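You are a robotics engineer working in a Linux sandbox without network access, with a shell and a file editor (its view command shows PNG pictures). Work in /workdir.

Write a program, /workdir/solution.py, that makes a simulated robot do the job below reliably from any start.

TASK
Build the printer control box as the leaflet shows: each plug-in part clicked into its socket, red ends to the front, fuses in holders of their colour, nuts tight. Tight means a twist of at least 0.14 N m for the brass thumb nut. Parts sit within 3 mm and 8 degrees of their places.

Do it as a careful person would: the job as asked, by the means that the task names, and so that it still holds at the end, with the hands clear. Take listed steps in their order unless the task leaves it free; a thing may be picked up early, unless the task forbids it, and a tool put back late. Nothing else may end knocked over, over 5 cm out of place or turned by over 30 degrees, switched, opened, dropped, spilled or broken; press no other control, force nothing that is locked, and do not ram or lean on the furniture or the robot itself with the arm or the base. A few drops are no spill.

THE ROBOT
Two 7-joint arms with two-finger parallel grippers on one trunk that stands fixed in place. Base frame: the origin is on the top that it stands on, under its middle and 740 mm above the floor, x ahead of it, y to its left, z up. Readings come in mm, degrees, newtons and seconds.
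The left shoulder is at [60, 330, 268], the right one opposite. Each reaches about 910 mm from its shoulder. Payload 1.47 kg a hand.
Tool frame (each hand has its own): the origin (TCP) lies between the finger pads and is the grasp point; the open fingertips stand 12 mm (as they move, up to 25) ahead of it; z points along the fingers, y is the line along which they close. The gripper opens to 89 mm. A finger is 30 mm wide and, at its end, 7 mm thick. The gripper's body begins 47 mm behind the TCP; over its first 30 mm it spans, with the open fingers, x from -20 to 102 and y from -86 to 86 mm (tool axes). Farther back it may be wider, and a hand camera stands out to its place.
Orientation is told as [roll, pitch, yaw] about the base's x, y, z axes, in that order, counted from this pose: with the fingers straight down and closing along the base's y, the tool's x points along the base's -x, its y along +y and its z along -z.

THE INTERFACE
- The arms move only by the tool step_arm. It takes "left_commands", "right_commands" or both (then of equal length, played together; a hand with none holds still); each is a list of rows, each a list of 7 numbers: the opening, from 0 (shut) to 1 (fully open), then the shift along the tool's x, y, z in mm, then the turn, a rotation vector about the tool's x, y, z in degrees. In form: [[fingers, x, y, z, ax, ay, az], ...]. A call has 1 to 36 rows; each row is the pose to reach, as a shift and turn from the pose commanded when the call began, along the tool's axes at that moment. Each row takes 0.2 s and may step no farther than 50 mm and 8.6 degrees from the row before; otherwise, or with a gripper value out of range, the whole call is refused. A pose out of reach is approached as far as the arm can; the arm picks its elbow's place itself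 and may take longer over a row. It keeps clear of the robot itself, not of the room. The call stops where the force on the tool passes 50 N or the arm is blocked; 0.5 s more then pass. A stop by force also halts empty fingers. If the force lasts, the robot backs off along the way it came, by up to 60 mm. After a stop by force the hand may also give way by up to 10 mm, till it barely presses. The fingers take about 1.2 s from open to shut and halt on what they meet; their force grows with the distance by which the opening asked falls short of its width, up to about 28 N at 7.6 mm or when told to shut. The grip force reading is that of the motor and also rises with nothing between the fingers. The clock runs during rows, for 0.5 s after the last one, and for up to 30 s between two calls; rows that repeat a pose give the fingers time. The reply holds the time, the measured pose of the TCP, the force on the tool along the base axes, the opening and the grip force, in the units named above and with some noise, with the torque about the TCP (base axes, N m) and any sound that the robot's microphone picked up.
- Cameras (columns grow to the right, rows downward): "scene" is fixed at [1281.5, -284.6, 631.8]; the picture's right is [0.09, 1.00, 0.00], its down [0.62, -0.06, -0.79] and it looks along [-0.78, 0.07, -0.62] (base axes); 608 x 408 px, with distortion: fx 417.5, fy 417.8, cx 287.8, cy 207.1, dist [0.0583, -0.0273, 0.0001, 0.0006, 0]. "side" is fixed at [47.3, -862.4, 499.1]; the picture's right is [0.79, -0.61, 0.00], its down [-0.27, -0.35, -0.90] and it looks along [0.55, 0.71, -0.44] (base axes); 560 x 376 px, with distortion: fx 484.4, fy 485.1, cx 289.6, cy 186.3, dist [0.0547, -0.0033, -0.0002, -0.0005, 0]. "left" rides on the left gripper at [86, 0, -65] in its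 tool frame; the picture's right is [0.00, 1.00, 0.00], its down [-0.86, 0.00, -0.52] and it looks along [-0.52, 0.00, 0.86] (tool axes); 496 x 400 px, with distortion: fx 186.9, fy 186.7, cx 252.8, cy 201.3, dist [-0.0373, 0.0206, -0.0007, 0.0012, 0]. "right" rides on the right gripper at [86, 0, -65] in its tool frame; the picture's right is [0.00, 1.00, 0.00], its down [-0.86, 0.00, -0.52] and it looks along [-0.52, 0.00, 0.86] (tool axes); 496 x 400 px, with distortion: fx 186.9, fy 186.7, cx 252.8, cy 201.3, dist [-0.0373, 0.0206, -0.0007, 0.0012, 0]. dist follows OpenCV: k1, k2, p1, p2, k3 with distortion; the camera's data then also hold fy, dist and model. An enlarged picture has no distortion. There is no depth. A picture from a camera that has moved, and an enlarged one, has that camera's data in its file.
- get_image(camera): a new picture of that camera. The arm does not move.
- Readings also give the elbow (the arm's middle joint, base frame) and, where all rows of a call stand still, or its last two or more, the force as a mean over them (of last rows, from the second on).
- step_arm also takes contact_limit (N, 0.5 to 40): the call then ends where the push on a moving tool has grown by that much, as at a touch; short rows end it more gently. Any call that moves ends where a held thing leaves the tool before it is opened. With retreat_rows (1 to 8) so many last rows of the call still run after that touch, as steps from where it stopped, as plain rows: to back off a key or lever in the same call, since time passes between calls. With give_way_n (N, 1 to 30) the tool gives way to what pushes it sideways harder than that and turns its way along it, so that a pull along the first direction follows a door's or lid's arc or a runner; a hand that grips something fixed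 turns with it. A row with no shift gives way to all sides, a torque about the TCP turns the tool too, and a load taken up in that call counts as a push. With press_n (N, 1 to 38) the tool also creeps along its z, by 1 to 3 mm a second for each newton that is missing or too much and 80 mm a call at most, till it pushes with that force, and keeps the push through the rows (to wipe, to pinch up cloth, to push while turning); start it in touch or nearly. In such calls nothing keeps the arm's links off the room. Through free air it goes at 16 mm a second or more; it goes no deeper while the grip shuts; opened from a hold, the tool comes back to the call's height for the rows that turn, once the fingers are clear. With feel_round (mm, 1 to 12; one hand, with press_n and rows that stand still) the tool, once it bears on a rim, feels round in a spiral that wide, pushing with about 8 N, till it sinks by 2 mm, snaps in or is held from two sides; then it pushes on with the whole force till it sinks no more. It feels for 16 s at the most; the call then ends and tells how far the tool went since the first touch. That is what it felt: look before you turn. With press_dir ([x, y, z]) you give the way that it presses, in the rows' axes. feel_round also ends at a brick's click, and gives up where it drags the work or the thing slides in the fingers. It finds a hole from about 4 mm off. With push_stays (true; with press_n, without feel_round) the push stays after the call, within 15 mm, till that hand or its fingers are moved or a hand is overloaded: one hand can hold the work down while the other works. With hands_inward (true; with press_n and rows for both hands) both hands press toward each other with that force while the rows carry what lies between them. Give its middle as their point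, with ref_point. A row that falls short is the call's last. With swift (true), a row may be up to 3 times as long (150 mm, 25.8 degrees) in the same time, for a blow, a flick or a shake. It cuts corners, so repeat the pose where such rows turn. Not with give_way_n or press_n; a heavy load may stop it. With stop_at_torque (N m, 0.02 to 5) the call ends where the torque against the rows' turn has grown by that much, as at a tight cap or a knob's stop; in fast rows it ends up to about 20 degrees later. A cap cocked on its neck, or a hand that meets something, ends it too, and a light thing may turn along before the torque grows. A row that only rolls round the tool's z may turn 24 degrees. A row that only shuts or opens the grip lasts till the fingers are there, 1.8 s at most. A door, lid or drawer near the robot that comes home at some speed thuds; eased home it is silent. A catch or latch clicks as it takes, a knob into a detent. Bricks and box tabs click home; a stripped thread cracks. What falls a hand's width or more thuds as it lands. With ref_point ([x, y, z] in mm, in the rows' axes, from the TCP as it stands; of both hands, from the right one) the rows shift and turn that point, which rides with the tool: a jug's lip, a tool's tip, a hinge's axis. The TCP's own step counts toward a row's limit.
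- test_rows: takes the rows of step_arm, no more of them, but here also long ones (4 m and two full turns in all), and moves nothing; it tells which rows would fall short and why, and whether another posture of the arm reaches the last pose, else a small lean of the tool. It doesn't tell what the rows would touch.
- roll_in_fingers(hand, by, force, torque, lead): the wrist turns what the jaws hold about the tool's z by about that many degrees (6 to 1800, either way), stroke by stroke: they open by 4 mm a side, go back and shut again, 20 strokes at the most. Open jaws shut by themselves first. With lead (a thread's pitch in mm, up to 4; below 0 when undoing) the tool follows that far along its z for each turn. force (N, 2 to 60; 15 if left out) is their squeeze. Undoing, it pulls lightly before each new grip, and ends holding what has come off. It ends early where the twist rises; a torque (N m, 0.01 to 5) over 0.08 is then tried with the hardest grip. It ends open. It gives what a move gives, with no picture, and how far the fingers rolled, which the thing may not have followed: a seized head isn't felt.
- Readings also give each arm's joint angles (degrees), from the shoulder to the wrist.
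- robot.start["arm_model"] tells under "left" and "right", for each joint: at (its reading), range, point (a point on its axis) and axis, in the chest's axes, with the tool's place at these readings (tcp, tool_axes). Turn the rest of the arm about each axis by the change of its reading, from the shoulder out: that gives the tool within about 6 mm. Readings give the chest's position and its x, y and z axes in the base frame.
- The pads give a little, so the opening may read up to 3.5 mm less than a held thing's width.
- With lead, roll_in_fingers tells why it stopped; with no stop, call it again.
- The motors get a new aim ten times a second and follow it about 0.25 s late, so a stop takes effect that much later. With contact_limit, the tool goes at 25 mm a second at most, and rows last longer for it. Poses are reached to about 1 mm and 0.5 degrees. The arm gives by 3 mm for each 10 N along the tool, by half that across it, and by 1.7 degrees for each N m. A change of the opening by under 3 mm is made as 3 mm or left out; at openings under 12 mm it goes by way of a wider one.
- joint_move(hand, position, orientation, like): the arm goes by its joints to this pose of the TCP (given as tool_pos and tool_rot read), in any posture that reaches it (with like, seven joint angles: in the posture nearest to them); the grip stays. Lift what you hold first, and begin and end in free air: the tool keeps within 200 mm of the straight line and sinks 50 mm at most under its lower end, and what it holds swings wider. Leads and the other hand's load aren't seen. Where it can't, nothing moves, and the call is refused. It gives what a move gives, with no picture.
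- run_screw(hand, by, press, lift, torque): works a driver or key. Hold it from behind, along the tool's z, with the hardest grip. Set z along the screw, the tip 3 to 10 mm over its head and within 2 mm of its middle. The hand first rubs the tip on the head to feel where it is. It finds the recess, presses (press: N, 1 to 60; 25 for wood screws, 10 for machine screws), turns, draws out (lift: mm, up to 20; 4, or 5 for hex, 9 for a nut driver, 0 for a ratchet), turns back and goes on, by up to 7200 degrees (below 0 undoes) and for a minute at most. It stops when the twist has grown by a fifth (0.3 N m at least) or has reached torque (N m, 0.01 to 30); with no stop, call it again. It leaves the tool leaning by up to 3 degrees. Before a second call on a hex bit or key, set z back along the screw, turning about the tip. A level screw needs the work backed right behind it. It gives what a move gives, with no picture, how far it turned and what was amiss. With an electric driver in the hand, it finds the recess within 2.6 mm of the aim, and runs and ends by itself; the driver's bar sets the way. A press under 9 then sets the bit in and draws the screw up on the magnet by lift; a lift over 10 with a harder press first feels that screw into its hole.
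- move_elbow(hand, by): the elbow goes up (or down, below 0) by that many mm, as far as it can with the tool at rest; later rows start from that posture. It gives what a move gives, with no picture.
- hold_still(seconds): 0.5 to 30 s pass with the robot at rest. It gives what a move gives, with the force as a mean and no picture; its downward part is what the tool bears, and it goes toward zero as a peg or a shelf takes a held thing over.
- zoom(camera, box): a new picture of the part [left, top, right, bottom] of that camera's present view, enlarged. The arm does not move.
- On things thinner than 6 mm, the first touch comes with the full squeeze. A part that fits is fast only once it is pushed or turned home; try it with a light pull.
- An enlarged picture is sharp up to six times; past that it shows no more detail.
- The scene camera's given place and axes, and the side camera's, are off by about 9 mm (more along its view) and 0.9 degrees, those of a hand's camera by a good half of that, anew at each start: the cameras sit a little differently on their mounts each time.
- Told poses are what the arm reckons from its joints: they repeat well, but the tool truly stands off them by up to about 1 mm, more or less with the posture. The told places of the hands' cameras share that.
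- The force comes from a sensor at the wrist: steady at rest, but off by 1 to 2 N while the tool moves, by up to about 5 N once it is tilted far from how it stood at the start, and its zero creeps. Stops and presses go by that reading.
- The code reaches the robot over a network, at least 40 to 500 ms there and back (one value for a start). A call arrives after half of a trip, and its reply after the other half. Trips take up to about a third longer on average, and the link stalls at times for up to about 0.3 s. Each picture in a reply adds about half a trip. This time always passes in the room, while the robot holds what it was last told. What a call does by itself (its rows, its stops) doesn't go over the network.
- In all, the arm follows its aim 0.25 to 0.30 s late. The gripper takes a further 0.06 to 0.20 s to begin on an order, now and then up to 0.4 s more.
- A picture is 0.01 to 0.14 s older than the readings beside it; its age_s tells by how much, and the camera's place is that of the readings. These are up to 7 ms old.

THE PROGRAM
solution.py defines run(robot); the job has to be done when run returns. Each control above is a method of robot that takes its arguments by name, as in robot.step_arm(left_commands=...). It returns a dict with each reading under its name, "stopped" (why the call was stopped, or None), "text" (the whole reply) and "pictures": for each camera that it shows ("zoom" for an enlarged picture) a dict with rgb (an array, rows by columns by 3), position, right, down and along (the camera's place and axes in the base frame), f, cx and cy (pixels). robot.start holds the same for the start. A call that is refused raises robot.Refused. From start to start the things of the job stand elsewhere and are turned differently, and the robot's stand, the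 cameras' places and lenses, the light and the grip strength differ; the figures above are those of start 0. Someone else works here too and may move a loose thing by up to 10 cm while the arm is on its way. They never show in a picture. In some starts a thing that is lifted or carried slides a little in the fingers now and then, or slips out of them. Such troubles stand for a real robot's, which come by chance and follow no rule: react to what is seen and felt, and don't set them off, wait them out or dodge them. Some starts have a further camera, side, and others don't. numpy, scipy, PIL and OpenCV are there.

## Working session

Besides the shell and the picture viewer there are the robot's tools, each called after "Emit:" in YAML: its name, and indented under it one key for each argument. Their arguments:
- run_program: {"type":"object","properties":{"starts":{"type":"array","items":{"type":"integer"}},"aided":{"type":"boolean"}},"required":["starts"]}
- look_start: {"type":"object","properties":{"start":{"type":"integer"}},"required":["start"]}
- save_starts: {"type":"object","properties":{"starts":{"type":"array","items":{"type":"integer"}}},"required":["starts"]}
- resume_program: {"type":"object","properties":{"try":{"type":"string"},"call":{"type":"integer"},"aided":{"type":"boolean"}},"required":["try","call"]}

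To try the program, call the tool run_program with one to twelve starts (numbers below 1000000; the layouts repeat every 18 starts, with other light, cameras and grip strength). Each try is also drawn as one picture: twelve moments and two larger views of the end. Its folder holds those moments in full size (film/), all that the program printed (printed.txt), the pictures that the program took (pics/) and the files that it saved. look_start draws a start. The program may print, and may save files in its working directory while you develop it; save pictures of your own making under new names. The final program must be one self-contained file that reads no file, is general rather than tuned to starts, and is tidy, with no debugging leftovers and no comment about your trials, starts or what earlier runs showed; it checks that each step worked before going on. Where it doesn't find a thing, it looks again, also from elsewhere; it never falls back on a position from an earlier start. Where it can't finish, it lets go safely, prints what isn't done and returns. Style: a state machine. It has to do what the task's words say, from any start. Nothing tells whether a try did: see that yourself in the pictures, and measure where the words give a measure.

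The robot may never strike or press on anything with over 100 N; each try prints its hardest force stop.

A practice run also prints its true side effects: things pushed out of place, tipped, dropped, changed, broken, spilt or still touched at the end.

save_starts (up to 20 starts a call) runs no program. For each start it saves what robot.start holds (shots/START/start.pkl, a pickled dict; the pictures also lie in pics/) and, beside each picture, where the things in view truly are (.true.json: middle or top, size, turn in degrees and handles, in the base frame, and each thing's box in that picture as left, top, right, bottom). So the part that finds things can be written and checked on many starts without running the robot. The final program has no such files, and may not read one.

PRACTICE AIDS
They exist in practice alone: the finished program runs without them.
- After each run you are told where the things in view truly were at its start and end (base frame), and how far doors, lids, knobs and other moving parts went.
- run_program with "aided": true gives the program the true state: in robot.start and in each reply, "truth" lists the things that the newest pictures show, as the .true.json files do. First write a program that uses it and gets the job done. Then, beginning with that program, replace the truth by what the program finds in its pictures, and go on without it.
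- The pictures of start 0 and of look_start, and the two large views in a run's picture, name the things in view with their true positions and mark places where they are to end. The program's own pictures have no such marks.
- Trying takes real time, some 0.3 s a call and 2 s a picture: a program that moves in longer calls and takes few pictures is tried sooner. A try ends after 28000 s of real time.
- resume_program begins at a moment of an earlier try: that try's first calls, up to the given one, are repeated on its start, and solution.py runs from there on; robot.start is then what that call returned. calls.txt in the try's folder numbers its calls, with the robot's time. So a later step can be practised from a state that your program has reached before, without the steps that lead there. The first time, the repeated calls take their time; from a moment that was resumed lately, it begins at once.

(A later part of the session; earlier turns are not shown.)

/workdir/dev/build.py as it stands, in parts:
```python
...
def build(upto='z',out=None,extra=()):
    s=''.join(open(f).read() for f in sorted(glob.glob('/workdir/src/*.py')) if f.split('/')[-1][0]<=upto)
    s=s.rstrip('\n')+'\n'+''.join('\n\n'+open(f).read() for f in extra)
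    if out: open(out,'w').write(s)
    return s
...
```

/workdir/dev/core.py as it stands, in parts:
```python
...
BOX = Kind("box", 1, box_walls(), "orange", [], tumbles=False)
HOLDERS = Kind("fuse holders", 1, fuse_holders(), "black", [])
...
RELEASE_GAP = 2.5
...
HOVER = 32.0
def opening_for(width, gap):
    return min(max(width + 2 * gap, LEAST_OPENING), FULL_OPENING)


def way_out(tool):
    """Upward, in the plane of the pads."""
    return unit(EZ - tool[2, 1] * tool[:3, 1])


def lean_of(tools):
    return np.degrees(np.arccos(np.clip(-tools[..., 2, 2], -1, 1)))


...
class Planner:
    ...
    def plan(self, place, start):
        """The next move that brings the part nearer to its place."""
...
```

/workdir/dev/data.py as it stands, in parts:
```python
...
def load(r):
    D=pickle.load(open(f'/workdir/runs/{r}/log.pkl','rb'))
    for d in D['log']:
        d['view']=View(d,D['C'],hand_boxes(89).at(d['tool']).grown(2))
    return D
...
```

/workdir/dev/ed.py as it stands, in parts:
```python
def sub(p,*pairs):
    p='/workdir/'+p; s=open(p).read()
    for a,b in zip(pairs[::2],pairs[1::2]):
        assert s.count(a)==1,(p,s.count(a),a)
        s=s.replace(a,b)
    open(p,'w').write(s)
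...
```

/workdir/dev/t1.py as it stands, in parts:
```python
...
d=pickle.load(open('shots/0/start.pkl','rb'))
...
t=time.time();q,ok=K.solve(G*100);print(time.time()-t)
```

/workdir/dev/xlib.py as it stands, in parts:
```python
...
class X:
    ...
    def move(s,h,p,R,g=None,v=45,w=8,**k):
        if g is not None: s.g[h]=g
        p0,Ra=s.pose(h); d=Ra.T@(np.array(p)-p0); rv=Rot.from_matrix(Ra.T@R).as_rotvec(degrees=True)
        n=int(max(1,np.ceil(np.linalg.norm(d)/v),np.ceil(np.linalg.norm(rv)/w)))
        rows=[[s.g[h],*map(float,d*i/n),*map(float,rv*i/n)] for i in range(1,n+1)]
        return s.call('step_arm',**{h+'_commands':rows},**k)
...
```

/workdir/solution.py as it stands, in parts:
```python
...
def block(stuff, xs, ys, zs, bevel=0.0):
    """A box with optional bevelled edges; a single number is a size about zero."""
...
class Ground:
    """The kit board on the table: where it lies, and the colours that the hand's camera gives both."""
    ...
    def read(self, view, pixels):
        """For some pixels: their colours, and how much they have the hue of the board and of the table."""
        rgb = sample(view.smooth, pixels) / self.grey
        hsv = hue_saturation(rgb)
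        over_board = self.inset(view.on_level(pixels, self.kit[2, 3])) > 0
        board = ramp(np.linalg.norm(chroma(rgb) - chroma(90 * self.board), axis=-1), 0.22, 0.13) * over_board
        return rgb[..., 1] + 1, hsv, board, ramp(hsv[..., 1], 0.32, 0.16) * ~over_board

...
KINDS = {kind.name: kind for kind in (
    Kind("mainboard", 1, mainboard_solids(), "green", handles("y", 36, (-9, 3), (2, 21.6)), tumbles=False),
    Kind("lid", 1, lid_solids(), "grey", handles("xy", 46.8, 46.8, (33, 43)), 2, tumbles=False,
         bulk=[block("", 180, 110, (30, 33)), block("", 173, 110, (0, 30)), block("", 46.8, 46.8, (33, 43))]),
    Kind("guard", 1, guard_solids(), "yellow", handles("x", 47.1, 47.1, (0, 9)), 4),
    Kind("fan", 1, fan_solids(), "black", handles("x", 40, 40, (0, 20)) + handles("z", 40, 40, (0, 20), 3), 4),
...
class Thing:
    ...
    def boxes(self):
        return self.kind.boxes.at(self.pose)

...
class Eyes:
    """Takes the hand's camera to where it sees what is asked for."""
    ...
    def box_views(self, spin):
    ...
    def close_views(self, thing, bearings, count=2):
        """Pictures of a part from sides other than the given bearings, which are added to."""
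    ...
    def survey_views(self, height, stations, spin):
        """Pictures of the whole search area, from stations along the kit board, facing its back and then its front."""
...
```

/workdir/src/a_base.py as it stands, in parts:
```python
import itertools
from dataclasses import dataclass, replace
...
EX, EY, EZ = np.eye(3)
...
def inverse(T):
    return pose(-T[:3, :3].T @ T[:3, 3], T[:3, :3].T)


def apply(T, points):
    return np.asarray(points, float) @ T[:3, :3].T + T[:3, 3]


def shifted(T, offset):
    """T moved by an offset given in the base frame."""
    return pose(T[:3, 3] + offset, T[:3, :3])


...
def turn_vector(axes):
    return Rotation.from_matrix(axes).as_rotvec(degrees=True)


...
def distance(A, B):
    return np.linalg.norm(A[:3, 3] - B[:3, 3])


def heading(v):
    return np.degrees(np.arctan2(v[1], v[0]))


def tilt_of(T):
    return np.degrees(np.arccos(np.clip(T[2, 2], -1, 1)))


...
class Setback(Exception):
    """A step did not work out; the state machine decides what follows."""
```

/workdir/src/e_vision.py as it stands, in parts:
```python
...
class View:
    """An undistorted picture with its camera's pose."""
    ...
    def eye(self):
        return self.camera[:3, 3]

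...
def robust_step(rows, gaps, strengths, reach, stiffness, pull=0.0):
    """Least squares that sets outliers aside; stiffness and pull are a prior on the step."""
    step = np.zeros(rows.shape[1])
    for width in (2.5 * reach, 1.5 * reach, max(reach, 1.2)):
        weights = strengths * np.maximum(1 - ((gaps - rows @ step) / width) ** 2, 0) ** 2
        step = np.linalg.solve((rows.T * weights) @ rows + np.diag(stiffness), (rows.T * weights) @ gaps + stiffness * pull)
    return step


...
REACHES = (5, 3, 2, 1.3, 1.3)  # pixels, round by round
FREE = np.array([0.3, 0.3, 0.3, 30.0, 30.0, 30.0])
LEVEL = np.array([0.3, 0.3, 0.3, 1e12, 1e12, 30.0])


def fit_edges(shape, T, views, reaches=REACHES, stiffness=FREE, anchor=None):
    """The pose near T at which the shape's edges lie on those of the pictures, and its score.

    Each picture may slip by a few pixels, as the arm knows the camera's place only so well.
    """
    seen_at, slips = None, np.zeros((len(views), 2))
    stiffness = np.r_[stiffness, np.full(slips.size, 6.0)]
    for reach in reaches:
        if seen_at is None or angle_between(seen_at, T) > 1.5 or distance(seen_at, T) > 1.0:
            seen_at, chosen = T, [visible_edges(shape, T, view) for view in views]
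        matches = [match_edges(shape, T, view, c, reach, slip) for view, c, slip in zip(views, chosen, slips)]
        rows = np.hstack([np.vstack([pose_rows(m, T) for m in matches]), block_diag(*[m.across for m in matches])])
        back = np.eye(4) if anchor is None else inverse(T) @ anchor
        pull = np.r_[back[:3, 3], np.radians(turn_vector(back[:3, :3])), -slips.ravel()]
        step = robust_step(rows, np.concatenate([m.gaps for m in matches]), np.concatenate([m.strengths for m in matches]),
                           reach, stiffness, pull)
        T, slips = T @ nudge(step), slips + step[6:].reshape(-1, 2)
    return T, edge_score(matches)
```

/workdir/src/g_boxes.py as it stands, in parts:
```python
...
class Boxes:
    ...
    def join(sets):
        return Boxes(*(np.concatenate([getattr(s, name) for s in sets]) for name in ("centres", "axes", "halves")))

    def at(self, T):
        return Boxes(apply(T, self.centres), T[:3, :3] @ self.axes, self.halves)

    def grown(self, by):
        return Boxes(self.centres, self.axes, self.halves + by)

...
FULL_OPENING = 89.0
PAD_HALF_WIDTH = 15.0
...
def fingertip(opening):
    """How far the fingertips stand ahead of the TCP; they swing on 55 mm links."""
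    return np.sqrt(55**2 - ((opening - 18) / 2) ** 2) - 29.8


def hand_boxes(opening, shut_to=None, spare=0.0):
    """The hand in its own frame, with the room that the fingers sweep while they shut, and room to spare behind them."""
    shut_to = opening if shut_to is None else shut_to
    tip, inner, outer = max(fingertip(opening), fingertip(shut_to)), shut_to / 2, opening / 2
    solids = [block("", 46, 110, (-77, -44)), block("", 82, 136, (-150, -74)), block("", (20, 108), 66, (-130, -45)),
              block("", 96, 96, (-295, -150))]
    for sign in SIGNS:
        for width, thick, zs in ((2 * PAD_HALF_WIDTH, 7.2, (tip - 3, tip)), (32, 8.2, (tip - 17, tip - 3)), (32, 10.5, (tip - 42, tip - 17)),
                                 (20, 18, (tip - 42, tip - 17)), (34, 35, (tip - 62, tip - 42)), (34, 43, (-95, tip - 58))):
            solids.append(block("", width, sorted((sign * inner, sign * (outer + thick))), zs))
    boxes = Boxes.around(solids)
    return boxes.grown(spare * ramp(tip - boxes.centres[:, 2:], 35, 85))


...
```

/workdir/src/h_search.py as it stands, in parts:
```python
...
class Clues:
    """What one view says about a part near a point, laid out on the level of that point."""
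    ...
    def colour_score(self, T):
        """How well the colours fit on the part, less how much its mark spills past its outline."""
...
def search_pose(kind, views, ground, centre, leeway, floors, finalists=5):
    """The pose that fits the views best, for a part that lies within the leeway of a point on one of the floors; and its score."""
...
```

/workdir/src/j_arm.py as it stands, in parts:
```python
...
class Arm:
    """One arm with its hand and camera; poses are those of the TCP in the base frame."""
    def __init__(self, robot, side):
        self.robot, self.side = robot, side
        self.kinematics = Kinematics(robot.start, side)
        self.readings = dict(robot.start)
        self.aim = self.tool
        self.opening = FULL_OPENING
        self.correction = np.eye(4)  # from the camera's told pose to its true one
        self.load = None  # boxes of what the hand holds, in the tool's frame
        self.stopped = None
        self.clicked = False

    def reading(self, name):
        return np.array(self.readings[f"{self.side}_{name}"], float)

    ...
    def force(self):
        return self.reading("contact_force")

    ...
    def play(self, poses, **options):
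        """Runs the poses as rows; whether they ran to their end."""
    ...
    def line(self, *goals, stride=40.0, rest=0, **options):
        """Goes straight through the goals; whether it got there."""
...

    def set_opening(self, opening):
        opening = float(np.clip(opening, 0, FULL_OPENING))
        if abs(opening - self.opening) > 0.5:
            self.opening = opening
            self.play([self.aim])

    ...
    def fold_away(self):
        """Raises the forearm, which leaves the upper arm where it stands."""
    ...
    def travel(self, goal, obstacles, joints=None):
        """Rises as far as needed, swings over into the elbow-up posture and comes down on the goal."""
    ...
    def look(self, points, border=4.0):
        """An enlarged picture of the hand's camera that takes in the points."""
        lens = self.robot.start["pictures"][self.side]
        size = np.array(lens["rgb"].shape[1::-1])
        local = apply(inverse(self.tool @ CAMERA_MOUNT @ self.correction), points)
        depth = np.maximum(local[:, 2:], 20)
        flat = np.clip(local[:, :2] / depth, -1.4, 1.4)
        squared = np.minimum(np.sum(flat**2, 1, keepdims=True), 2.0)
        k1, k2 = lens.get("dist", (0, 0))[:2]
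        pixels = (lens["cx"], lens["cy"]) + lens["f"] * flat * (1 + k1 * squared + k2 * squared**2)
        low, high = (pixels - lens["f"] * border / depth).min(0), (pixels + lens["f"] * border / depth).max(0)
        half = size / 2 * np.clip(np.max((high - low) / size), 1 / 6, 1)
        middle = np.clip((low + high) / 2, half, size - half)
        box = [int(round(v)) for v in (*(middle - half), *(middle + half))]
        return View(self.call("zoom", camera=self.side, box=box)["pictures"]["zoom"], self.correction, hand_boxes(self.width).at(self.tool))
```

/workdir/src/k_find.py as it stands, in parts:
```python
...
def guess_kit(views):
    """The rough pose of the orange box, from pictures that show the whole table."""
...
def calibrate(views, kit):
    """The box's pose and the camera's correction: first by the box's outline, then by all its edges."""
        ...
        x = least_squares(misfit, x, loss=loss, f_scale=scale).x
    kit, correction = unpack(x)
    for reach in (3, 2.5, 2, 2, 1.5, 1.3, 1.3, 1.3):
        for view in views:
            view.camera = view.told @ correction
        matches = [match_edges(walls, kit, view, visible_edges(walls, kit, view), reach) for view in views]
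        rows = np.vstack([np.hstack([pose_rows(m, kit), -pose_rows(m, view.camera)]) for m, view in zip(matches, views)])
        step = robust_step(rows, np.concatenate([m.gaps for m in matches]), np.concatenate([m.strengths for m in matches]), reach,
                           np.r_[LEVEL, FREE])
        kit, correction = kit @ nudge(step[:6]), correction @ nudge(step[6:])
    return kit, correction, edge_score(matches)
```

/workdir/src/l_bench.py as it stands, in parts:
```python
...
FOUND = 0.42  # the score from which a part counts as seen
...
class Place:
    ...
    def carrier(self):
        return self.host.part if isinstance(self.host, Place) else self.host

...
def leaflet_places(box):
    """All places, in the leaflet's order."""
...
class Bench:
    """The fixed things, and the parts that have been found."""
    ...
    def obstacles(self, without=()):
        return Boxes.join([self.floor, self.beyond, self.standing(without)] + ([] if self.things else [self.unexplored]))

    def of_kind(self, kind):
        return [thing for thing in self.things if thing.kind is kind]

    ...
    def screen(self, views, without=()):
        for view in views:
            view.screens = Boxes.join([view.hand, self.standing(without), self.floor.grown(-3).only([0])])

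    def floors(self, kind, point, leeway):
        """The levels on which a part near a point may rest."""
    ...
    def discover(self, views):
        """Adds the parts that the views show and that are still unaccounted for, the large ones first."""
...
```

```bash
cd /workdir && PYTHONPATH=dev python3 - <<'E'
from ed import *
sub('src/e_vision.py','np.diag(stiffness), (rows.T * weights) @ gaps + stiffness * pull)','stiffness, (rows.T * weights) @ gaps + np.sum(stiffness * pull, 1))',
'FREE = np.array(','FREE = np.diag(','LEVEL = np.array(','LEVEL = np.diag(','np.r_[stiffness, np.full(slips.size, 6.0)]','block_diag(stiffness, np.eye(slips.size) * (6.0 if len(views) > 1 else 1e6))',
'def fit_edges(','''def doubts(T, frame, shifts, turns):
    """The stiffness of a prior on T, from how far it may be off along and about a frame's axes."""
    axes = T[:3, :3].T @ frame[:3, :3]
    return block_diag(*(axes @ np.diag(80 / np.square(spread)) @ axes.T for spread in (shifts, np.radians(turns))))


def fit_edges(''')
sub('src/k_find.py','np.r_[LEVEL, FREE]','block_diag(LEVEL, FREE)')
sub('src/g_boxes.py','block("", (20, 108), 66, (-130, -45)),\n              block("", 96, 96','block("", (20, 104), 60, (-130, -52)),\n              block("", (60, 120), 60, (-115, -72)), block("", 96, 96')
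sub('src/j_arm.py','''    def set_opening(''','''    def shift(self, offset, **options):
        return self.line(shifted(self.aim, offset), **options)

    def trim(self, goal):
        """Takes out what the joints' friction leaves between the tool and a goal."""
        for _ in range(2):
            if distance(self.tool, goal) > 0.25:
                self.shift(goal[:3, 3] - self.tool[:3, 3], contact_limit=5)

    def set_opening(''')
E
cat > src/o_hands.py <<'E'
# ----------------------------------------------------------------------------
# Handling: taking a part, setting it down, fitting it and pushing it home
# ----------------------------------------------------------------------------
WORLD = np.eye(4)


class Hands:
    def __init__(self, arm, bench):
        self.arm, self.bench = arm, bench
        self.held = None  # the part between the fingers
        self.grasp = None  # the tool in its frame
        self.width = 0.0

    def rise(self, by):
        self.arm.shift(by * way_out(self.arm.aim), stride=15)

    def refind(self, thing, view):
        """Moves a part to where one more view shows it; its score there."""
        self.bench.screen([view], [thing])
        prior = doubts(thing.pose, WORLD, (3, 3, 0.3), (1, 1, 3))
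        found, score = fit_edges(thing.kind.shape, thing.pose, [view], (8,) + REACHES, prior, thing.pose)
        score += 0.5 * Clues(view, self.bench.ground, thing.kind, thing.middle, 0).colour_score(found)
        if score > FOUND:
            thing.pose = found
        return score

    def take(self, thing, move):
        arm = self.arm
        grasp = inverse(thing.pose) @ move.start @ move.grasp
        out = way_out(thing.pose @ grasp)
        arm.set_opening(move.opening)
        arm.travel(shifted(thing.pose @ grasp, HOVER * out), self.bench.obstacles())
        if self.refind(thing, arm.look(thing.corners, 10)) < FOUND:
            raise Setback(f"the {thing.kind.name} is no longer where it was")
        tool = thing.pose @ grasp
        clear = np.clip(np.max((thing.corners - apply(tool, fingertip(move.opening) * EZ)) @ out) + PAD_HALF_WIDTH * abs(tool[2, 0]) + 2, 4, HOVER - 4)
        if arm.line(shifted(tool, clear * out), contact_limit=4):
            arm.trim(shifted(tool, clear * out))
            arm.line(shifted(arm.aim, (3 - clear) * out), stride=3, contact_limit=4) and arm.shift(-3 * out, stride=1, contact_limit=3)
        short = (arm.tool[:3, 3] - tool[:3, 3]) @ out
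        if short > 3:
            raise Setback(f"the fingers met something {short:.0f} mm above their grasp")
        if arm.stopped:
            arm.shift(0.7 * out)
        arm.set_opening(0)
        self.held, self.width = thing, move.width
        self.grasp = inverse(thing.pose) @ arm.tool
        self.grasp = shifted(self.grasp, grasp[:3, 1] * ((grasp - self.grasp)[:3, 3] @ grasp[:3, 1]))
        move.target = move.target @ move.grasp @ inverse(grasp)
        self.feel_hold()
        arm.shift(6 * out, stride=3)
        self.rise(HOVER)
        self.study_hold()

    def feel_hold(self):
        if abs(self.arm.width - self.width + 1) > 4:
            raise Setback(f"the fingers stand at {self.arm.width:.1f} mm and do not hold the {self.held.kind.name} as planned")

    def study_hold(self):
        """Measures how the part sits in the fingers."""
        arm, thing = self.arm, self.held
        self.feel_hold()
        thing.pose = expected = arm.tool @ inverse(self.grasp)
        view = arm.look(thing.corners, 6)
        prior = doubts(expected, arm.tool, (3, 2, 0.8), (3, 8, 3))
        thing.pose, thing.score = fit_edges(thing.kind.shape, expected, [view], (12, 8) + REACHES, prior, expected)
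        self.grasp = inverse(thing.pose) @ arm.tool
        arm.load = thing.kind.boxes.at(inverse(self.grasp))

    def carry(self, target, height):
        self.arm.travel(shifted(target @ self.grasp, height * EZ), self.bench.obstacles([self.held]))
        self.study_hold()

    def let_go(self, gap=RELEASE_GAP):
        if self.held:
            self.held.pose = self.arm.tool @ inverse(self.grasp)
        self.arm.set_opening(opening_for(max(self.width, self.arm.width), gap))
        self.held = self.arm.load = None

    def ease_off(self, rest):
        """Backs off until the tool hardly pushes."""
        for _ in range(3):
            push = self.arm.force[2] - rest
            if push < 1.5:
                return
            self.arm.shift(0.28 * push * EZ)

    def set_down(self, move):
        arm = self.arm
        self.carry(move.target, 25)
        rest = arm.force[2]
        if arm.line(shifted(move.target @ self.grasp, 3 * EZ), contact_limit=4):
            arm.shift(-7 * EZ, stride=0.7, contact_limit=2.5)
        self.ease_off(rest)
        height = (arm.tool @ inverse(self.grasp))[2, 3] - move.target[2, 3]
        if height > 4:
            raise Setback(f"the part met something {height:.0f} mm above the board")
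        self.let_go(5)
        self.rise(HOVER)

    def refind_host(self, place):
        host = place.carrier
        view = self.arm.look(host.corners if place.host is not self.bench.box else np.vstack([host.corners, self.held.corners]), 4)
        others = [thing.boxes.grown(0.5) for thing in self.bench.things if thing is not host]
        view.screens = Boxes.join([view.hand.grown(1), *others] + [self.bench.box.boxes] * (host is not self.bench.box))
        prior = doubts(host.pose, WORLD, (2, 2, 0.4), (0.1, 0.1, 1))
        found, score = fit_edges(host.kind.shape, host.pose, [view], REACHES, prior, host.pose)
        if score > 0.3:
            host.pose = found
        return score

    def fit(self, move):
        """Lowers the held part into a place; how far above its seat it then stands."""
        arm, place = self.arm, move.place
        seat = inverse(place.pose) @ move.target
        self.carry(move.target, place.depth + 12)
        self.refind_host(place)
        goal = place.pose @ seat @ self.grasp
        rest, arm.clicked = arm.force[2], False
        if arm.line(shifted(goal, (place.depth + 3) * EZ), stride=3, contact_limit=4):
            arm.trim(shifted(goal, (place.depth + 3) * EZ))
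            arm.shift(-(place.depth + 6) * EZ, stride=1, contact_limit=4)
        for push in sorted({min(push, place.push) for push in (8, 16, 26, 36)}):
            if not arm.clicked:
                arm.play([arm.aim] * 4, press_n=push, press_dir=(-arm.aim[2, :3]).tolist())
        self.ease_off(rest)
        return arm.tool[2, 3] - goal[2, 3]

    def tighten(self):
        arm = self.arm
        for _ in range(6):
            reply = arm.call("roll_in_fingers", hand=arm.side, by=1800, force=20, torque=0.25, lead=1.0)
            if "twist" in reply["text"]:
                break
        arm.aim, arm.opening = arm.tool, arm.width
        self.held.pose = arm.tool @ inverse(self.grasp)
        self.held = arm.load = None


E
cat > src/p_job.py <<'E'
# ----------------------------------------------------------------------------
# The job, as a state machine: each state does one step and returns the next
# ----------------------------------------------------------------------------
class Job:
    def __init__(self, robot):
        self.robot = robot
        self.arm = self.bench = self.eyes = self.hands = None
        self.place = self.thing = self.move = None
        self.tries = Counter()

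    def run(self):
        state = self.find_box
        while state:
            try:
                state = state()
            except Setback as setback:
                print(f"{self.place.name if self.place else 'setting up'}: {setback}")
                state = self.recover

    def find_box(self):
        kit = guess_kit([View(picture) for picture in self.robot.start["pictures"].values()])
        arms = [Arm(self.robot, side) for side in ("left", "right")]
        shoulders = [arm.kinematics.shoulder for arm in arms]
        self.arm, idle = sorted(arms, key=lambda arm: apply(inverse(kit), arm.kinematics.shoulder)[1])
        idle.fold_away()
        kit, self.arm.correction, score = calibrate(Eyes(self.arm, Bench(kit, shoulders)).box_views(0), kit)
        self.bench = Bench(kit, shoulders)
        self.eyes, self.hands = Eyes(self.arm, self.bench), Hands(self.arm, self.bench)
        return self.survey

    def survey(self):
        views = self.eyes.survey_views(250, (-300, 0, 300), 0)
        self.bench.ground = self.bench.ground or Ground(self.bench.kit, views)
        self.bench.discover(views)
        return self.choose

    def choose(self):
        self.place = next((place for place in self.bench.places if place.part is None and self.tries[place] < 3 and place.carrier), None)
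        if self.place is None:
            return None
        fitted = [place.part for place in self.bench.places]
        loose = [thing for thing in self.bench.of_kind(self.place.kind) if thing not in fitted]
        if not loose:
            raise Setback("no such part is in view")
        self.thing = max(loose, key=lambda thing: thing.score)
        return self.inspect

    def inspect(self):
        thing = self.thing
        self.arm.set_opening(FULL_OPENING)
        views = self.eyes.close_views(thing, [])
        self.bench.screen(views, [thing])
        found, thing.score = search_pose(thing.kind, views, self.bench.ground, thing.middle, 10, self.bench.floors(thing.kind, thing.middle, 10))
        if thing.score < FOUND:
            raise Setback("the part is not where it was seen")
        thing.pose = found
        return self.take

    def take(self):
        self.move = Planner(self.arm.kinematics, self.bench, self.thing).plan(self.place, self.thing.pose)
        if self.move is None:
            self.thing.score = 0
            raise Setback("no grasp reaches the part")
        self.hands.take(self.thing, self.move)
        return self.fit if self.move.place else self.set_down

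    def set_down(self):
        self.hands.set_down(self.move)
        return self.inspect

    def fit(self):
        self.hands.fit(self.move)
        if self.thing.kind.name == "nut":
            self.hands.tighten()
        else:
            self.hands.let_go()
        self.hands.rise(HOVER)
        if self.move.place is not self.place:
            return self.inspect
        self.hands.refind(self.thing, self.arm.look(self.thing.corners, 10))
        self.place.part = self.thing
        return self.choose

    def recover(self):
        self.tries[self.place] += 1
        if sum(self.tries.values()) > 12:
            return None
        if self.hands.held:
            self.hands.let_go()
        self.hands.rise(HOVER)
        return self.choose


def run(robot):
    Job(robot).run()
E
sed -i 's/^import itertools/import itertools\nfrom collections import Counter/' src/a_base.py
sed -i '/self.log += found/d; /self.dbg = /d' src/l_bench.py; sed -i '/search_pose.all/d' src/h_search.py
cat > dev/trace.py <<'E'
import pickle, time, sys, traceback, re, os
_f=open('log.txt','w'); _pics=open('pics.pkl','wb'); _J=[]; _n=[0,0]
os.makedirs('snap',exist_ok=True)
def print(*a): _f.write(' '.join(map(str,a))+'\n'); _f.flush()
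def _r(v,n=1): return '('+' '.join(f'{x:.{n}f}' for x in v)+')'
def _K(T):
    b=_J[0].bench; return T if b is None else b.to_kit@T
def _P(T): T=_K(T); return _r(T[:3,3])+f' t{tilt_of(T):.0f} y{heading(T[:3,0]):.0f}'
def _D(A,B): d=inverse(A)@B; return _r(d[:3,3])+_r(turn_vector(d[:3,:3]))
_call=Arm.call
def call(self,control,**a):
    who=[f.name for f in traceback.extract_stack()[:-1] if f.name not in('run','w','play','line','shift','<module>','look')][-2:]
    r=_call(self,control,**a); _n[0]+=1
    extra=[l for l in r['text'].split('\n') if not re.match(r'(left|right)_|time_s|chest',l)]
    if control!='zoom':
        o={k:v for k,v in a.items() if k in('contact_limit','press_n','feel_round','torque','by','lead','give_way_n','stop_at_torque')}
        print(f'   #{_n[0]} {r["time_s"]:.0f}s','/'.join(who),control[:4],o or '',_r(_K(self.tool)[:3,3]),'e',_r((self.tool-self.aim)[:3,3]) if 0 else '','F',_r(self.force),'Mz %.2f'%self.reading('torque')[2],'w',self.width,' | '.join(extra)[:300])
    return r
Arm.call=call
_look=Arm.look
def look(self,*a):
    v=_look(self,*a); who=[f.name for f in traceback.extract_stack()[:-1] if f.name!='w'][-1]; b=_J[0].bench
    pickle.dump(dict(self.readings['pictures']['zoom'],n=_n[1],tag=who,tool=self.tool,width=self.width,C=self.correction,truth=self.readings.get('truth'),K=b and b.kit,
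        things=b and [(t.kind.name,t.pose,t is _J[0].thing) for t in b.things],ground=b and b.ground and (b.ground.grey,b.ground.board)),_pics); _pics.flush()
    print(f'   pic {_n[1]} {who}'); _n[1]+=1
    return v
Arm.look=look
def _truth(t):
    tr=[x for x in _J[0].arm.readings.get('truth') or [] if t.kind.name in x['name']]
    if not tr: return ''
    x=min(tr,key=lambda x:np.linalg.norm(x['centre']-t.middle)); return ' err'+_r(_J[0].bench.to_kit[:3,:3]@(t.middle-x['centre']))+f" tt{x.get('tilt',0):.0f}"
def _wrap(cls,name,before,after):
    f=getattr(cls,name)
    def w(self,*a,**k):
        b=before(self,*a) if before else None; r=f(self,*a,**k); s=after(self,b,r,*a)
        if s: print(' ',name,s)
        return r
    w.__name__=name; setattr(cls,name,w)
_wrap(Hands,'refind',lambda s,t,*a:t.pose,lambda s,b,r,t,*a:f'{r:.2f} d{_D(b,t.pose)} {_P(t.pose)}{_truth(t)}')
_wrap(Hands,'study_hold',lambda s,*a:s.grasp,lambda s,b,r,*a:f'{s.held.score:.2f} d(tool){_r(apply(inverse(s.grasp),s.held.kind.shape.middle)-apply(inverse(b),s.held.kind.shape.middle))}{_r(turn_vector((inverse(s.grasp)@b)[:3,:3]))} w{s.arm.width}{_truth(s.held)}')
_wrap(Hands,'refind_host',lambda s,p:p.carrier.pose,lambda s,b,r,p:f'{r:.2f} d{_D(b,p.carrier.pose)} {_P(p.carrier.pose)}{_truth(p.carrier)}')
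_wrap(Hands,'fit',None,lambda s,b,r,m:f'-> {r} clicked {s.arm.clicked}')
_wrap(Planner,'plan',None,lambda s,b,m,*a:m and f'w{m.width:.0f} open{m.opening:.0f} {lean_of(m.start@m.grasp):.0f}/{lean_of(m.target@m.grasp):.0f} c{m.cost:.1f} -> {m.place.name if m.place else _P(m.target)}')
_wrap(Job,'inspect',None,lambda s,b,r:s.thing and f'{s.thing.score:.2f} {_P(s.thing.pose)}{_truth(s.thing)}')
_wrap(Bench,'discover',lambda s,*a:list(s.things),lambda s,b,r,*a:' '.join(f'{t.kind.name[:3]}{_r(apply(s.to_kit,t.middle)[:2],0)}{t.score:.2f}' for t in s.things if t not in b) or 'nothing')
class _Pk(pickle.Pickler):
    def persistent_id(s,o):
        if isinstance(o,Kind): return ('kind',o.name)
        if o is _J[0].robot: return ('robot',)
        if isinstance(o,type) and globals().get(o.__name__) is o and o.__module__==Job.__module__: return ('cls',o.__name__)
def _chosen(s,b,r):
    with open(f'snap/{_n[0]}.pkl','wb') as f:
        keep=s.arm.readings; s.arm.readings={k:v for k,v in keep.items() if k!='pictures'}; _Pk(f).dump(s); s.arm.readings=keep
    print(f'== {s.place and s.place.name} call {_n[0]} t {s.arm.readings["time_s"]:.0f} cpu {time.process_time():.0f}')
_wrap(Job,'choose',None,_chosen)
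def run(robot):
    job=Job(robot)
    if 'SNAP' in globals():
        import io,base64,zlib
        class U(pickle.Unpickler):
            def persistent_load(s,p): return robot if p[0]=='robot' else globals()[p[1]] if p[0]=='cls' else {**KINDS,'box':BOX,'fuse holders':HOLDERS}[p[1]]
        old=U(io.BytesIO(zlib.decompress(base64.b64decode(SNAP)))).load(); _n[0]=SNAP_CALL
        job.__dict__.update(old.__dict__); job.arm.readings.update(robot.start); job.find_box=job.choose
        fresh=leaflet_places(job.bench.box)
        for a,b in zip(fresh,job.bench.places): a.part=b.part
        job.bench.places=fresh; job.hands=Hands(job.arm,job.bench)
    _J.append(job)
    try: experiment(job) if 'experiment' in globals() else job.run()
    except Exception: print(traceback.format_exc())
    print('END',job.arm.readings['time_s'],'cpu',time.process_time())
E
PYTHONPATH=dev python3 - <<'E'
from ed import *
sub('src/j_arm.py','''        lens = self.robot.start["pictures"][self.side]
        size = np.array(lens["rgb"].shape[1::-1])
''','''        lens, size = self.lens, self.picture_size
''','''        self.aim = self.tool
        self.opening = FULL''','''        self.lens = {name: value for name, value in robot.start["pictures"][side].items() if name != "rgb"}
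        self.picture_size = np.array(robot.start["pictures"][side]["rgb"].shape[1::-1])
        self.aim = self.tool
        self.opening = FULL''')
E
cat > dev/resume.py <<'E'
import sys,zlib,base64; sys.path.insert(0,'/workdir/dev'); import build
run,call=sys.argv[1:3]
open('/tmp/snap.py','w').write(f"SNAP_CALL={call}\nSNAP={base64.b64encode(zlib.compress(open(f'/workdir/runs/{run}/snap/{call}.pkl','rb').read()))!r}\n")
build.build('z','/workdir/solution.py',['/workdir/dev/trace.py','/tmp/snap.py']+sys.argv[3:])
E
python3 dev/build.py dev/trace.py && python3 -c "import ast;ast.parse(open('solution.py').read())"
```

```text
(no output)
```

Emit:
run_program:
  starts: [0]
  aided: true

```text
start 0: the program ran to its end; ended at 501 s after 296 calls; force stops 1, the hardest at 62 N; side effects: none; picture: runs/012_start0/film.png
truly, at the start (base frame, mm): green mainboard middle [332.0, -96.0, 31.0], turned -2.0 degrees; cable grommet middle [464.0, -117.0, 23.0], turned 2.0 degrees; cable grommet middle [496.0, -316.0, 23.0], turned 134.0 degrees; control box lid middle [782.0, -116.0, 33.0], turned -2.0 degrees; stepper driver middle [198.0, -90.0, 19.0], turned 69.0 degrees; stepper driver middle [262.0, -249.0, 19.0], turned 11.0 degrees; stepper driver middle [260.0, -345.0, 7.0], turned 137.0 degrees; stepper driver middle [562.0, -306.0, 19.0], turned 90.0 degrees; stepper driver middle [390.0, -199.0, 23.0], turned -2.0 degrees; terminal block middle [175.0, -200.0, 18.0], turned -14.0 degrees; terminal block middle [353.0, -320.0, 18.0], turned -44.0 degrees; terminal block middle [360.0, -201.0, 18.0], turned 61.0 degrees; red fuse middle [665.0, -281.0, 22.0], turned -2.0 degrees; yellow fuse middle [715.0, -283.0, 22.0], turned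 -2.0 degrees; wifi module middle [748.0, -332.0, 21.0], turned 45.0 degrees; blue relay middle [914.0, -277.0, 9.0], turned -97.0 degrees
truly, at the end (base frame, mm): green mainboard middle [533.0, -209.0, 33.0], turned -3.0 degrees; cable grommet middle [464.0, -117.0, 23.0], turned 2.0 degrees; cable grommet middle [496.0, -316.0, 23.0], turned 134.0 degrees; control box lid middle [782.0, -116.0, 33.0], turned -2.0 degrees; stepper driver middle [241.0, -79.0, 19.0], turned -59.0 degrees; stepper driver middle [303.0, -241.0, 19.0], turned 11.0 degrees; stepper driver middle [481.0, -47.0, 19.0], turned 37.0 degrees; stepper driver middle [408.0, -274.0, 19.0], turned 47.0 degrees; stepper driver middle [488.0, -180.0, 35.0], turned -2.0 degrees; terminal block middle [175.0, -200.0, 18.0], turned -14.0 degrees; terminal block middle [353.0, -320.0, 18.0], turned -44.0 degrees; terminal block middle [360.0, -201.0, 18.0], turned 61.0 degrees; red fuse middle [665.0, -281.0, 22.0], turned -2.0 degrees; yellow fuse middle [715.0, -283.0, 22.0], turned -2.0 degrees; wifi module middle [748.0, -332.0, 21.0], turned 45.0 degrees; blue relay middle [914.0, -277.0, 9.0], turned -97.0 degrees
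```

```bash
cd /workdir && sed -n '/== mainboard/,$p' runs/012_start0/log.txt | grep -v 'travel\|  pic' | cut -c1-230 | head -90
```

```text
== mainboard call 59 t 68 cpu 34
  inspect 0.71 (-205.0 105.4 8.5) t0 y0 err(0.9 -0.7 0.6) tt0
  plan w12 open22 0/0 c0.8 -> mainboard
   #64 111s take/set_opening step  (-183.5 119.7 113.5) e  F (-0.3 0.2 -0.3) Mz 0.01 w 22.1 right joints allow a turn about the tool's z of: [170.0, -190.0]
  refind 0.74 d(0.0 0.1 -0.1)(0.0 -0.0 0.0) (-205.0 105.5 8.4) t0 y0 err(0.9 -0.6 0.5) tt0
   #67 116s take/take step {'contact_limit': 4} (-204.5 102.7 57.3) e  F (0.3 0.2 0.2) Mz 0.01 w 22.1 right joints allow a turn about the tool's z of: [130.0, -220.0]
   #68 117s take/trim step {'contact_limit': 5} (-204.6 102.6 57.2) e  F (0.1 0.2 0.3) Mz 0.01 w 22.1 right joints allow a turn about the tool's z of: [130.0, -220.0]
   #69 118s take/trim step {'contact_limit': 5} (-205.9 101.4 57.3) e  F (-0.1 0.1 0.1) Mz 0.00 w 22.1 right joints allow a turn about the tool's z of: [130.0, -220.0]
   #70 120s take/take step {'contact_limit': 4} (-205.8 101.4 45.8) e  F (-0.2 0.2 0.3) Mz 0.02 w 22.1 right joints allow a turn about the tool's z of: [130.0, -210.0]
   #71 122s take/take step {'contact_limit': 3} (-205.5 101.7 42.7) e  F (0.2 -0.2 0.7) Mz 0.01 w 22.1 right joints allow a turn about the tool's z of: [130.0, -210.0]
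   #72 124s take/set_opening step  (-205.5 101.7 42.9) e  F (-0.5 -0.9 3.1) Mz 0.03 w 11.9 right joints allow a turn about the tool's z of: [130.0, -210.0]
   #73 125s take/take step  (-205.6 101.6 48.9) e  F (-0.4 0.6 -0.7) Mz 0.00 w 11.9 right joints allow a turn about the tool's z of: [130.0, -210.0]
   #74 127s take/rise step  (-206.1 101.4 80.6) e  F (0.4 0.2 -0.8) Mz 0.00 w 11.9 right joints allow a turn about the tool's z of: [140.0, -220.0]
  study_hold 0.62 d(tool)(0.1 0.1 -0.4)(-0.0 -0.0 -0.1) w11.9 err(0.3 -0.7 0.6) tt0
  study_hold 0.61 d(tool)(-0.5 0.0 0.4)(-0.1 -0.1 0.0) w11.9 err(0.1 -1.1 0.5) tt0
  refind_host 0.79 d(-0.4 0.0 0.0)(0.0 -0.0 -0.0) (-0.4 0.0 0.0) t0 y-0 err(-244.9 -105.2 9.9) tt0
   #81 137s fit/fit step {'contact_limit': 4} (-0.2 -2.8 53.9) e  F (-0.5 0.0 -0.3) Mz 0.00 w 11.9 right joints allow a turn about the tool's z of: [200.0, -230.0]
   #82 138s fit/trim step {'contact_limit': 5} (-1.2 -2.9 53.7) e  F (-0.2 0.1 -0.3) Mz 0.01 w 11.9 right joints allow a turn about the tool's z of: [200.0, -230.0]
   #83 139s fit/trim step {'contact_limit': 5} (-0.1 -2.9 53.4) e  F (-0.6 0.1 -0.2) Mz 0.01 w 11.9 right joints allow a turn about the tool's z of: [200.0, -230.0]
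   #84 143s fit/fit step {'contact_limit': 4} (0.1 -2.6 45.0) e  F (-0.1 -0.1 0.3) Mz 0.00 w 11.9 right joints allow a turn about the tool's z of: [200.0, -230.0] | stopped in row 13 (right hand): the force on the tool changed by 
   #85 144s fit/fit step {'press_n': 8} (0.2 -2.5 44.9) e  F (-3.5 -1.2 7.1) Mz -0.07 w 11.9 right joints allow a turn about the tool's z of: [200.0, -230.0]
   #86 146s fit/ease_off step  (-0.2 -2.4 44.9) e  F (-0.5 -0.2 1.9) Mz -0.01 w 11.9 right joints allow a turn about the tool's z of: [200.0, -230.0]
   #87 147s fit/ease_off step  (0.2 -2.4 44.9) e  F (-0.3 -0.2 4.8) Mz 0.04 w 11.9 right joints allow a turn about the tool's z of: [200.0, -230.0]
   #88 148s fit/ease_off step  (-0.4 -2.6 45.2) e  F (-0.4 -0.2 -0.5) Mz 0.01 w 11.9 right joints allow a turn about the tool's z of: [200.0, -230.0]
  fit -> 0.5976080148279053 clicked False
   #89 150s let_go/set_opening step  (0.2 -2.5 45.4) e  F (-0.2 0.0 0.3) Mz 0.01 w 17.2 right joints allow a turn about the tool's z of: [200.0, -230.0]
   #90 151s fit/rise step  (-0.4 -3.0 77.4) e  F (-0.2 -0.1 0.3) Mz 0.00 w 17.2 right joints allow a turn about the tool's z of: [200.0, -200.0]
  refind 0.78 d(0.8 -0.2 -0.0)(0.2 -0.0 0.0) (0.5 0.1 10.6) t0 y-0 err(0.7 -0.7 0.7) tt0
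== driver 1 call 91 t 151 cpu 36
   #92 154s inspect/set_opening step  (-0.5 -3.0 77.0) e  F (-0.2 0.1 0.1) Mz 0.00 w 88.4 right joints allow a turn about the tool's z of: [200.0, -200.0]
  inspect 0.98 (-258.9 -153.1 -3.8) t94 y146 err(-0.0 -0.6 0.8) tt95
  plan w22 open28 20/20 c6.9 -> (-21.1 148.7 7.5) t90 y136
   #97 164s take/set_opening step  (-266.3 -147.4 75.1) e  F (0.1 0.1 0.1) Mz 0.01 w 28.4 right joints allow a turn about the tool's z of: [160.0, -280.0]
  refind 0.90 d(0.0 -0.0 0.4)(0.4 -0.0 0.0) (-259.2 -152.9 -3.8) t94 y146 err(-0.4 -0.3 0.8) tt95
   #100 170s take/take step {'contact_limit': 4} (-276.2 -152.6 33.8) e  F (-0.5 0.1 0.3) Mz 0.04 w 28.4 right joints allow a turn about the tool's z of: [30.0, -360.0]
   #101 171s take/trim step {'contact_limit': 5} (-276.0 -151.1 34.1) e  F (-0.4 0.3 0.0) Mz 0.03 w 28.4 right joints allow a turn about the tool's z of: [30.0, -360.0]
   #102 172s take/trim step {'contact_limit': 5} (-276.3 -152.2 32.8) e  F (-0.3 -0.2 0.2) Mz 0.02 w 28.4 right joints allow a turn about the tool's z of: [30.0, -360.0]
   #103 174s take/take step {'contact_limit': 4} (-276.0 -153.3 22.3) e  F (-0.5 -0.1 0.0) Mz 0.03 w 28.4 right joints allow a turn about the tool's z of: [20.0, -360.0]
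   #104 176s take/take step {'contact_limit': 3} (-275.4 -153.3 19.1) e  F (-0.4 0.3 0.3) Mz 0.04 w 28.4 right joints allow a turn about the tool's z of: [20.0, -360.0]
   #105 178s take/set_opening step  (-275.6 -153.3 19.0) e  F (-0.6 0.0 0.7) Mz 0.03 w 22.1 right joints allow a turn about the tool's z of: [20.0, -360.0]
   #106 179s take/take step  (-276.0 -153.3 25.6) e  F (-0.5 0.1 0.2) Mz 0.03 w 22.1 right joints allow a turn about the tool's z of: [20.0, -360.0]
   #107 181s take/rise step  (-277.5 -151.8 57.5) e  F (-0.3 0.3 0.1) Mz 0.02 w 22.1 right joints allow a turn about the tool's z of: [40.0, -360.0]
  study_hold 0.45 d(tool)(-1.3 0.1 -0.0)(0.5 -3.1 0.4) w22.1 err(0.7 0.2 -0.1) tt95
  study_hold 0.55 d(tool)(0.4 0.1 0.0)(0.0 3.9 0.4) w22.1 err(0.1 0.0 0.5) tt90
   #113 191s set_down/set_down step {'contact_limit': 4} (-20.9 133.6 34.8) e  F (0.2 0.8 0.1) Mz -0.01 w 22.1 right joints allow a turn about the tool's z of: [130.0, -300.0]
   #114 193s set_down/set_down step {'contact_limit': 2.5} (-20.7 133.4 31.5) e  F (0.2 0.5 0.2) Mz 0.00 w 22.1 right joints allow a turn about the tool's z of: [130.0, -300.0] | stopped in row 8 (right hand): the force on the too
   #115 195s let_go/set_opening step  (-20.7 133.4 31.5) e  F (0.2 0.7 -0.1) Mz -0.01 w 32.0 right joints allow a turn about the tool's z of: [130.0, -300.0]
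   #116 196s set_down/rise step  (-20.3 133.1 63.4) e  F (-0.3 0.3 0.3) Mz 0.01 w 32.0 right joints allow a turn about the tool's z of: [130.0, -290.0]
   #117 199s inspect/set_opening step  (-20.3 133.2 63.3) e  F (-0.4 0.5 0.2) Mz 0.01 w 88.4 right joints allow a turn about the tool's z of: [130.0, -290.0]
  inspect 0.98 (-21.4 148.1 8.5) t94 y-139 err(-0.0 -0.1 1.1) tt95
  plan w13 open23 19/75 c10.8 -> (91.4 -109.0 0.0) t0 y-118
   #122 207s take/set_opening step  (-26.6 141.6 68.6) e  F (0.2 0.3 0.3) Mz 0.01 w 22.4 right joints allow a turn about the tool's z of: [180.0, -240.0]
  refind 0.99 d(-0.0 0.4 -0.3)(0.2 -0.2 0.1) (-21.4 148.5 8.5) t94 y-140 err(-0.0 0.3 1.1) tt95
   #125 214s take/take step {'contact_limit': 4} (-46.7 125.8 46.3) e  F (-0.1 0.3 0.1) Mz 0.00 w 22.4 right joints allow a turn about the tool's z of: [60.0, -360.0]
   #126 215s take/trim step {'contact_limit': 5} (-46.9 125.8 46.0) e  F (0.1 0.2 0.1) Mz 0.00 w 22.4 right joints allow a turn about the tool's z of: [60.0, -360.0]
   #127 216s take/trim step {'contact_limit': 5} (-46.9 125.8 46.0) e  F (0.1 0.3 0.0) Mz 0.00 w 22.4 right joints allow a turn about the tool's z of: [60.0, -360.0]
   #128 218s take/take step {'contact_limit': 4} (-46.5 125.1 33.5) e  F (-0.1 0.2 0.0) Mz 0.00 w 22.4 right joints allow a turn about the tool's z of: [60.0, -360.0]
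   #129 220s take/take step {'contact_limit': 3} (-46.4 125.0 31.9) e  F (0.0 0.2 0.1) Mz 0.01 w 22.4 right joints allow a turn about the tool's z of: [60.0, -360.0]
   #130 222s take/set_opening step  (-46.4 125.0 31.9) e  F (0.2 0.1 -0.1) Mz 0.01 w 12.9 right joints allow a turn about the tool's z of: [60.0, -360.0]
   #131 224s take/take step  (-46.4 124.9 37.2) e  F (0.3 -0.2 -0.2) Mz 0.02 w 12.9 right joints allow a turn about the tool's z of: [60.0, -360.0]
   #132 225s take/rise step  (-46.8 124.9 69.7) e  F (0.3 0.6 0.4) Mz -0.01 w 12.9 right joints allow a turn about the tool's z of: [20.0, -360.0]
  study_hold 0.46 d(tool)(-0.5 0.3 0.1)(0.2 -0.5 0.1) w12.9 err(0.1 0.3 0.9) tt95
driver 1: there is no clear way
   #134 228s let_go/set_opening step  (-46.7 124.8 69.5) e  F (0.4 0.6 0.0) Mz -0.01 w 18.2 right joints allow a turn about the tool's z of: [20.0, -360.0]
   #135 229s recover/rise step  (-46.7 124.7 100.9) e  F (0.3 0.3 0.0) Mz 0.01 w 18.2 right joints allow a turn about the tool's z of: [10.0, -360.0]
== driver 1 call 135 t 229 cpu 38
   #136 232s inspect/set_opening step  (-46.8 125.4 101.4) e  F (0.4 0.5 0.0) Mz 0.00 w 88.8 right joints allow a turn about the tool's z of: [10.0, -360.0]
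  inspect 1.08 (-342.7 96.4 8.3) t94 y76 err(0.5 0.3 0.8) tt95
  plan w13 open23 19/75 c8.7 -> (91.4 -109.0 0.0) t0 y-118
   #141 241s take/set_opening step  (-337.3 107.6 68.6) e  F (-0.1 0.5 -0.1) Mz 0.01 w 22.8 right joints allow a turn about the tool's z of: [180.0, -270.0]
  refind 1.02 d(0.0 0.6 0.5)(0.2 -0.1 0.2) (-341.9 96.7 8.3) t94 y74 err(1.2 0.7 0.8) tt95
   #144 246s take/take step {'contact_limit': 4} (-331.2 128.7 45.7) e  F (-0.2 0.3 -0.1) Mz 0.02 w 22.8 right joints allow a turn about the tool's z of: [180.0, -170.0]
   #145 247s take/trim step {'contact_limit': 5} (-331.3 128.8 45.9) e  F (-0.3 0.4 0.0) Mz 0.03 w 22.8 right joints allow a turn about the tool's z of: [180.0, -170.0]
   #146 249s take/take step {'contact_limit': 4} (-331.8 129.0 33.5) e  F (-0.4 0.5 0.3) Mz 0.05 w 22.8 right joints allow a turn about the tool's z of: [180.0, -170.0]
   #147 250s take/take step {'contact_limit': 3} (-331.9 129.2 30.2) e  F (-0.3 0.6 0.1) Mz 0.03 w 22.8 right joints allow a turn about the tool's z of: [180.0, -170.0]
   #148 252s take/set_opening step  (-331.8 129.5 30.2) e  F (-0.2 0.4 0.1) Mz 0.03 w 13.2 right joints allow a turn about the tool's z of: [180.0, -170.0]
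   #149 254s take/take step  (-331.5 129.4 36.8) e  F (-0.2 0.5 0.1) Mz 0.03 w 13.2 right joints allow a turn about the tool's z of: [180.0, -170.0]
   #150 255s take/rise step  (-331.9 129.2 68.8) e  F (-0.3 0.0 0.1) Mz 0.02 w 13.2 right joints allow a turn about the tool's z of: [180.0, -170.0]
  study_hold 0.48 d(tool)(-0.4 0.7 -0.1)(0.7 0.2 0.1) w13.2 err(1.1 0.0 0.6) tt95
driver 1: there is no clear way
   #152 258s let_go/set_opening step  (-332.0 129.3 68.6) e  F (-0.4 0.1 0.0) Mz 0.03 w 18.2 right joints allow a turn about the tool's z of: [180.0, -170.0]
   #153 259s recover/rise step  (-332.3 128.9 100.6) e  F (0.1 0.4 0.3) Mz 0.00 w 18.2 right joints allow a turn about the tool's z of: [180.0, -170.0]
== driver 1 call 153 t 259 cpu 39
   #154 262s inspect/set_opening step  (-332.3 128.9 100.3) e  F (0.0 0.5 0.1) Mz 0.01 w 88.8 right joints allow a turn about the tool's z of: [180.0, -170.0]
  inspect 0.79 (-143.5 5.0 0.4) t1 y1 err(-0.1 -0.8 0.6) tt0
  plan w13 open23 1/0 c1.3 -> driver 1
   #159 271s take/set_opening step  (-141.2 4.8 72.0) e  F (0.0 0.5 -0.2) Mz 0.01 w 22.4 right joints allow a turn about the tool's z of: [120.0, -230.0]
  refind 1.01 d(0.4 -0.1 -0.0)(0.2 0.2 -0.3) (-143.1 5.0 0.4) t1 y0 err(0.4 -0.9 0.6) tt0
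   #162 275s take/take step {'contact_limit': 4} (-139.2 5.5 49.6) e  F (-0.2 0.1 0.2) Mz 0.01 w 22.4 right joints allow a turn about the tool's z of: [150.0, -200.0]
   #163 276s take/trim step {'contact_limit': 5} (-139.5 5.4 49.7) e  F (0.1 0.4 0.2) Mz 0.01 w 22.4 right joints allow a turn about the tool's z of: [150.0, -200.0]
```

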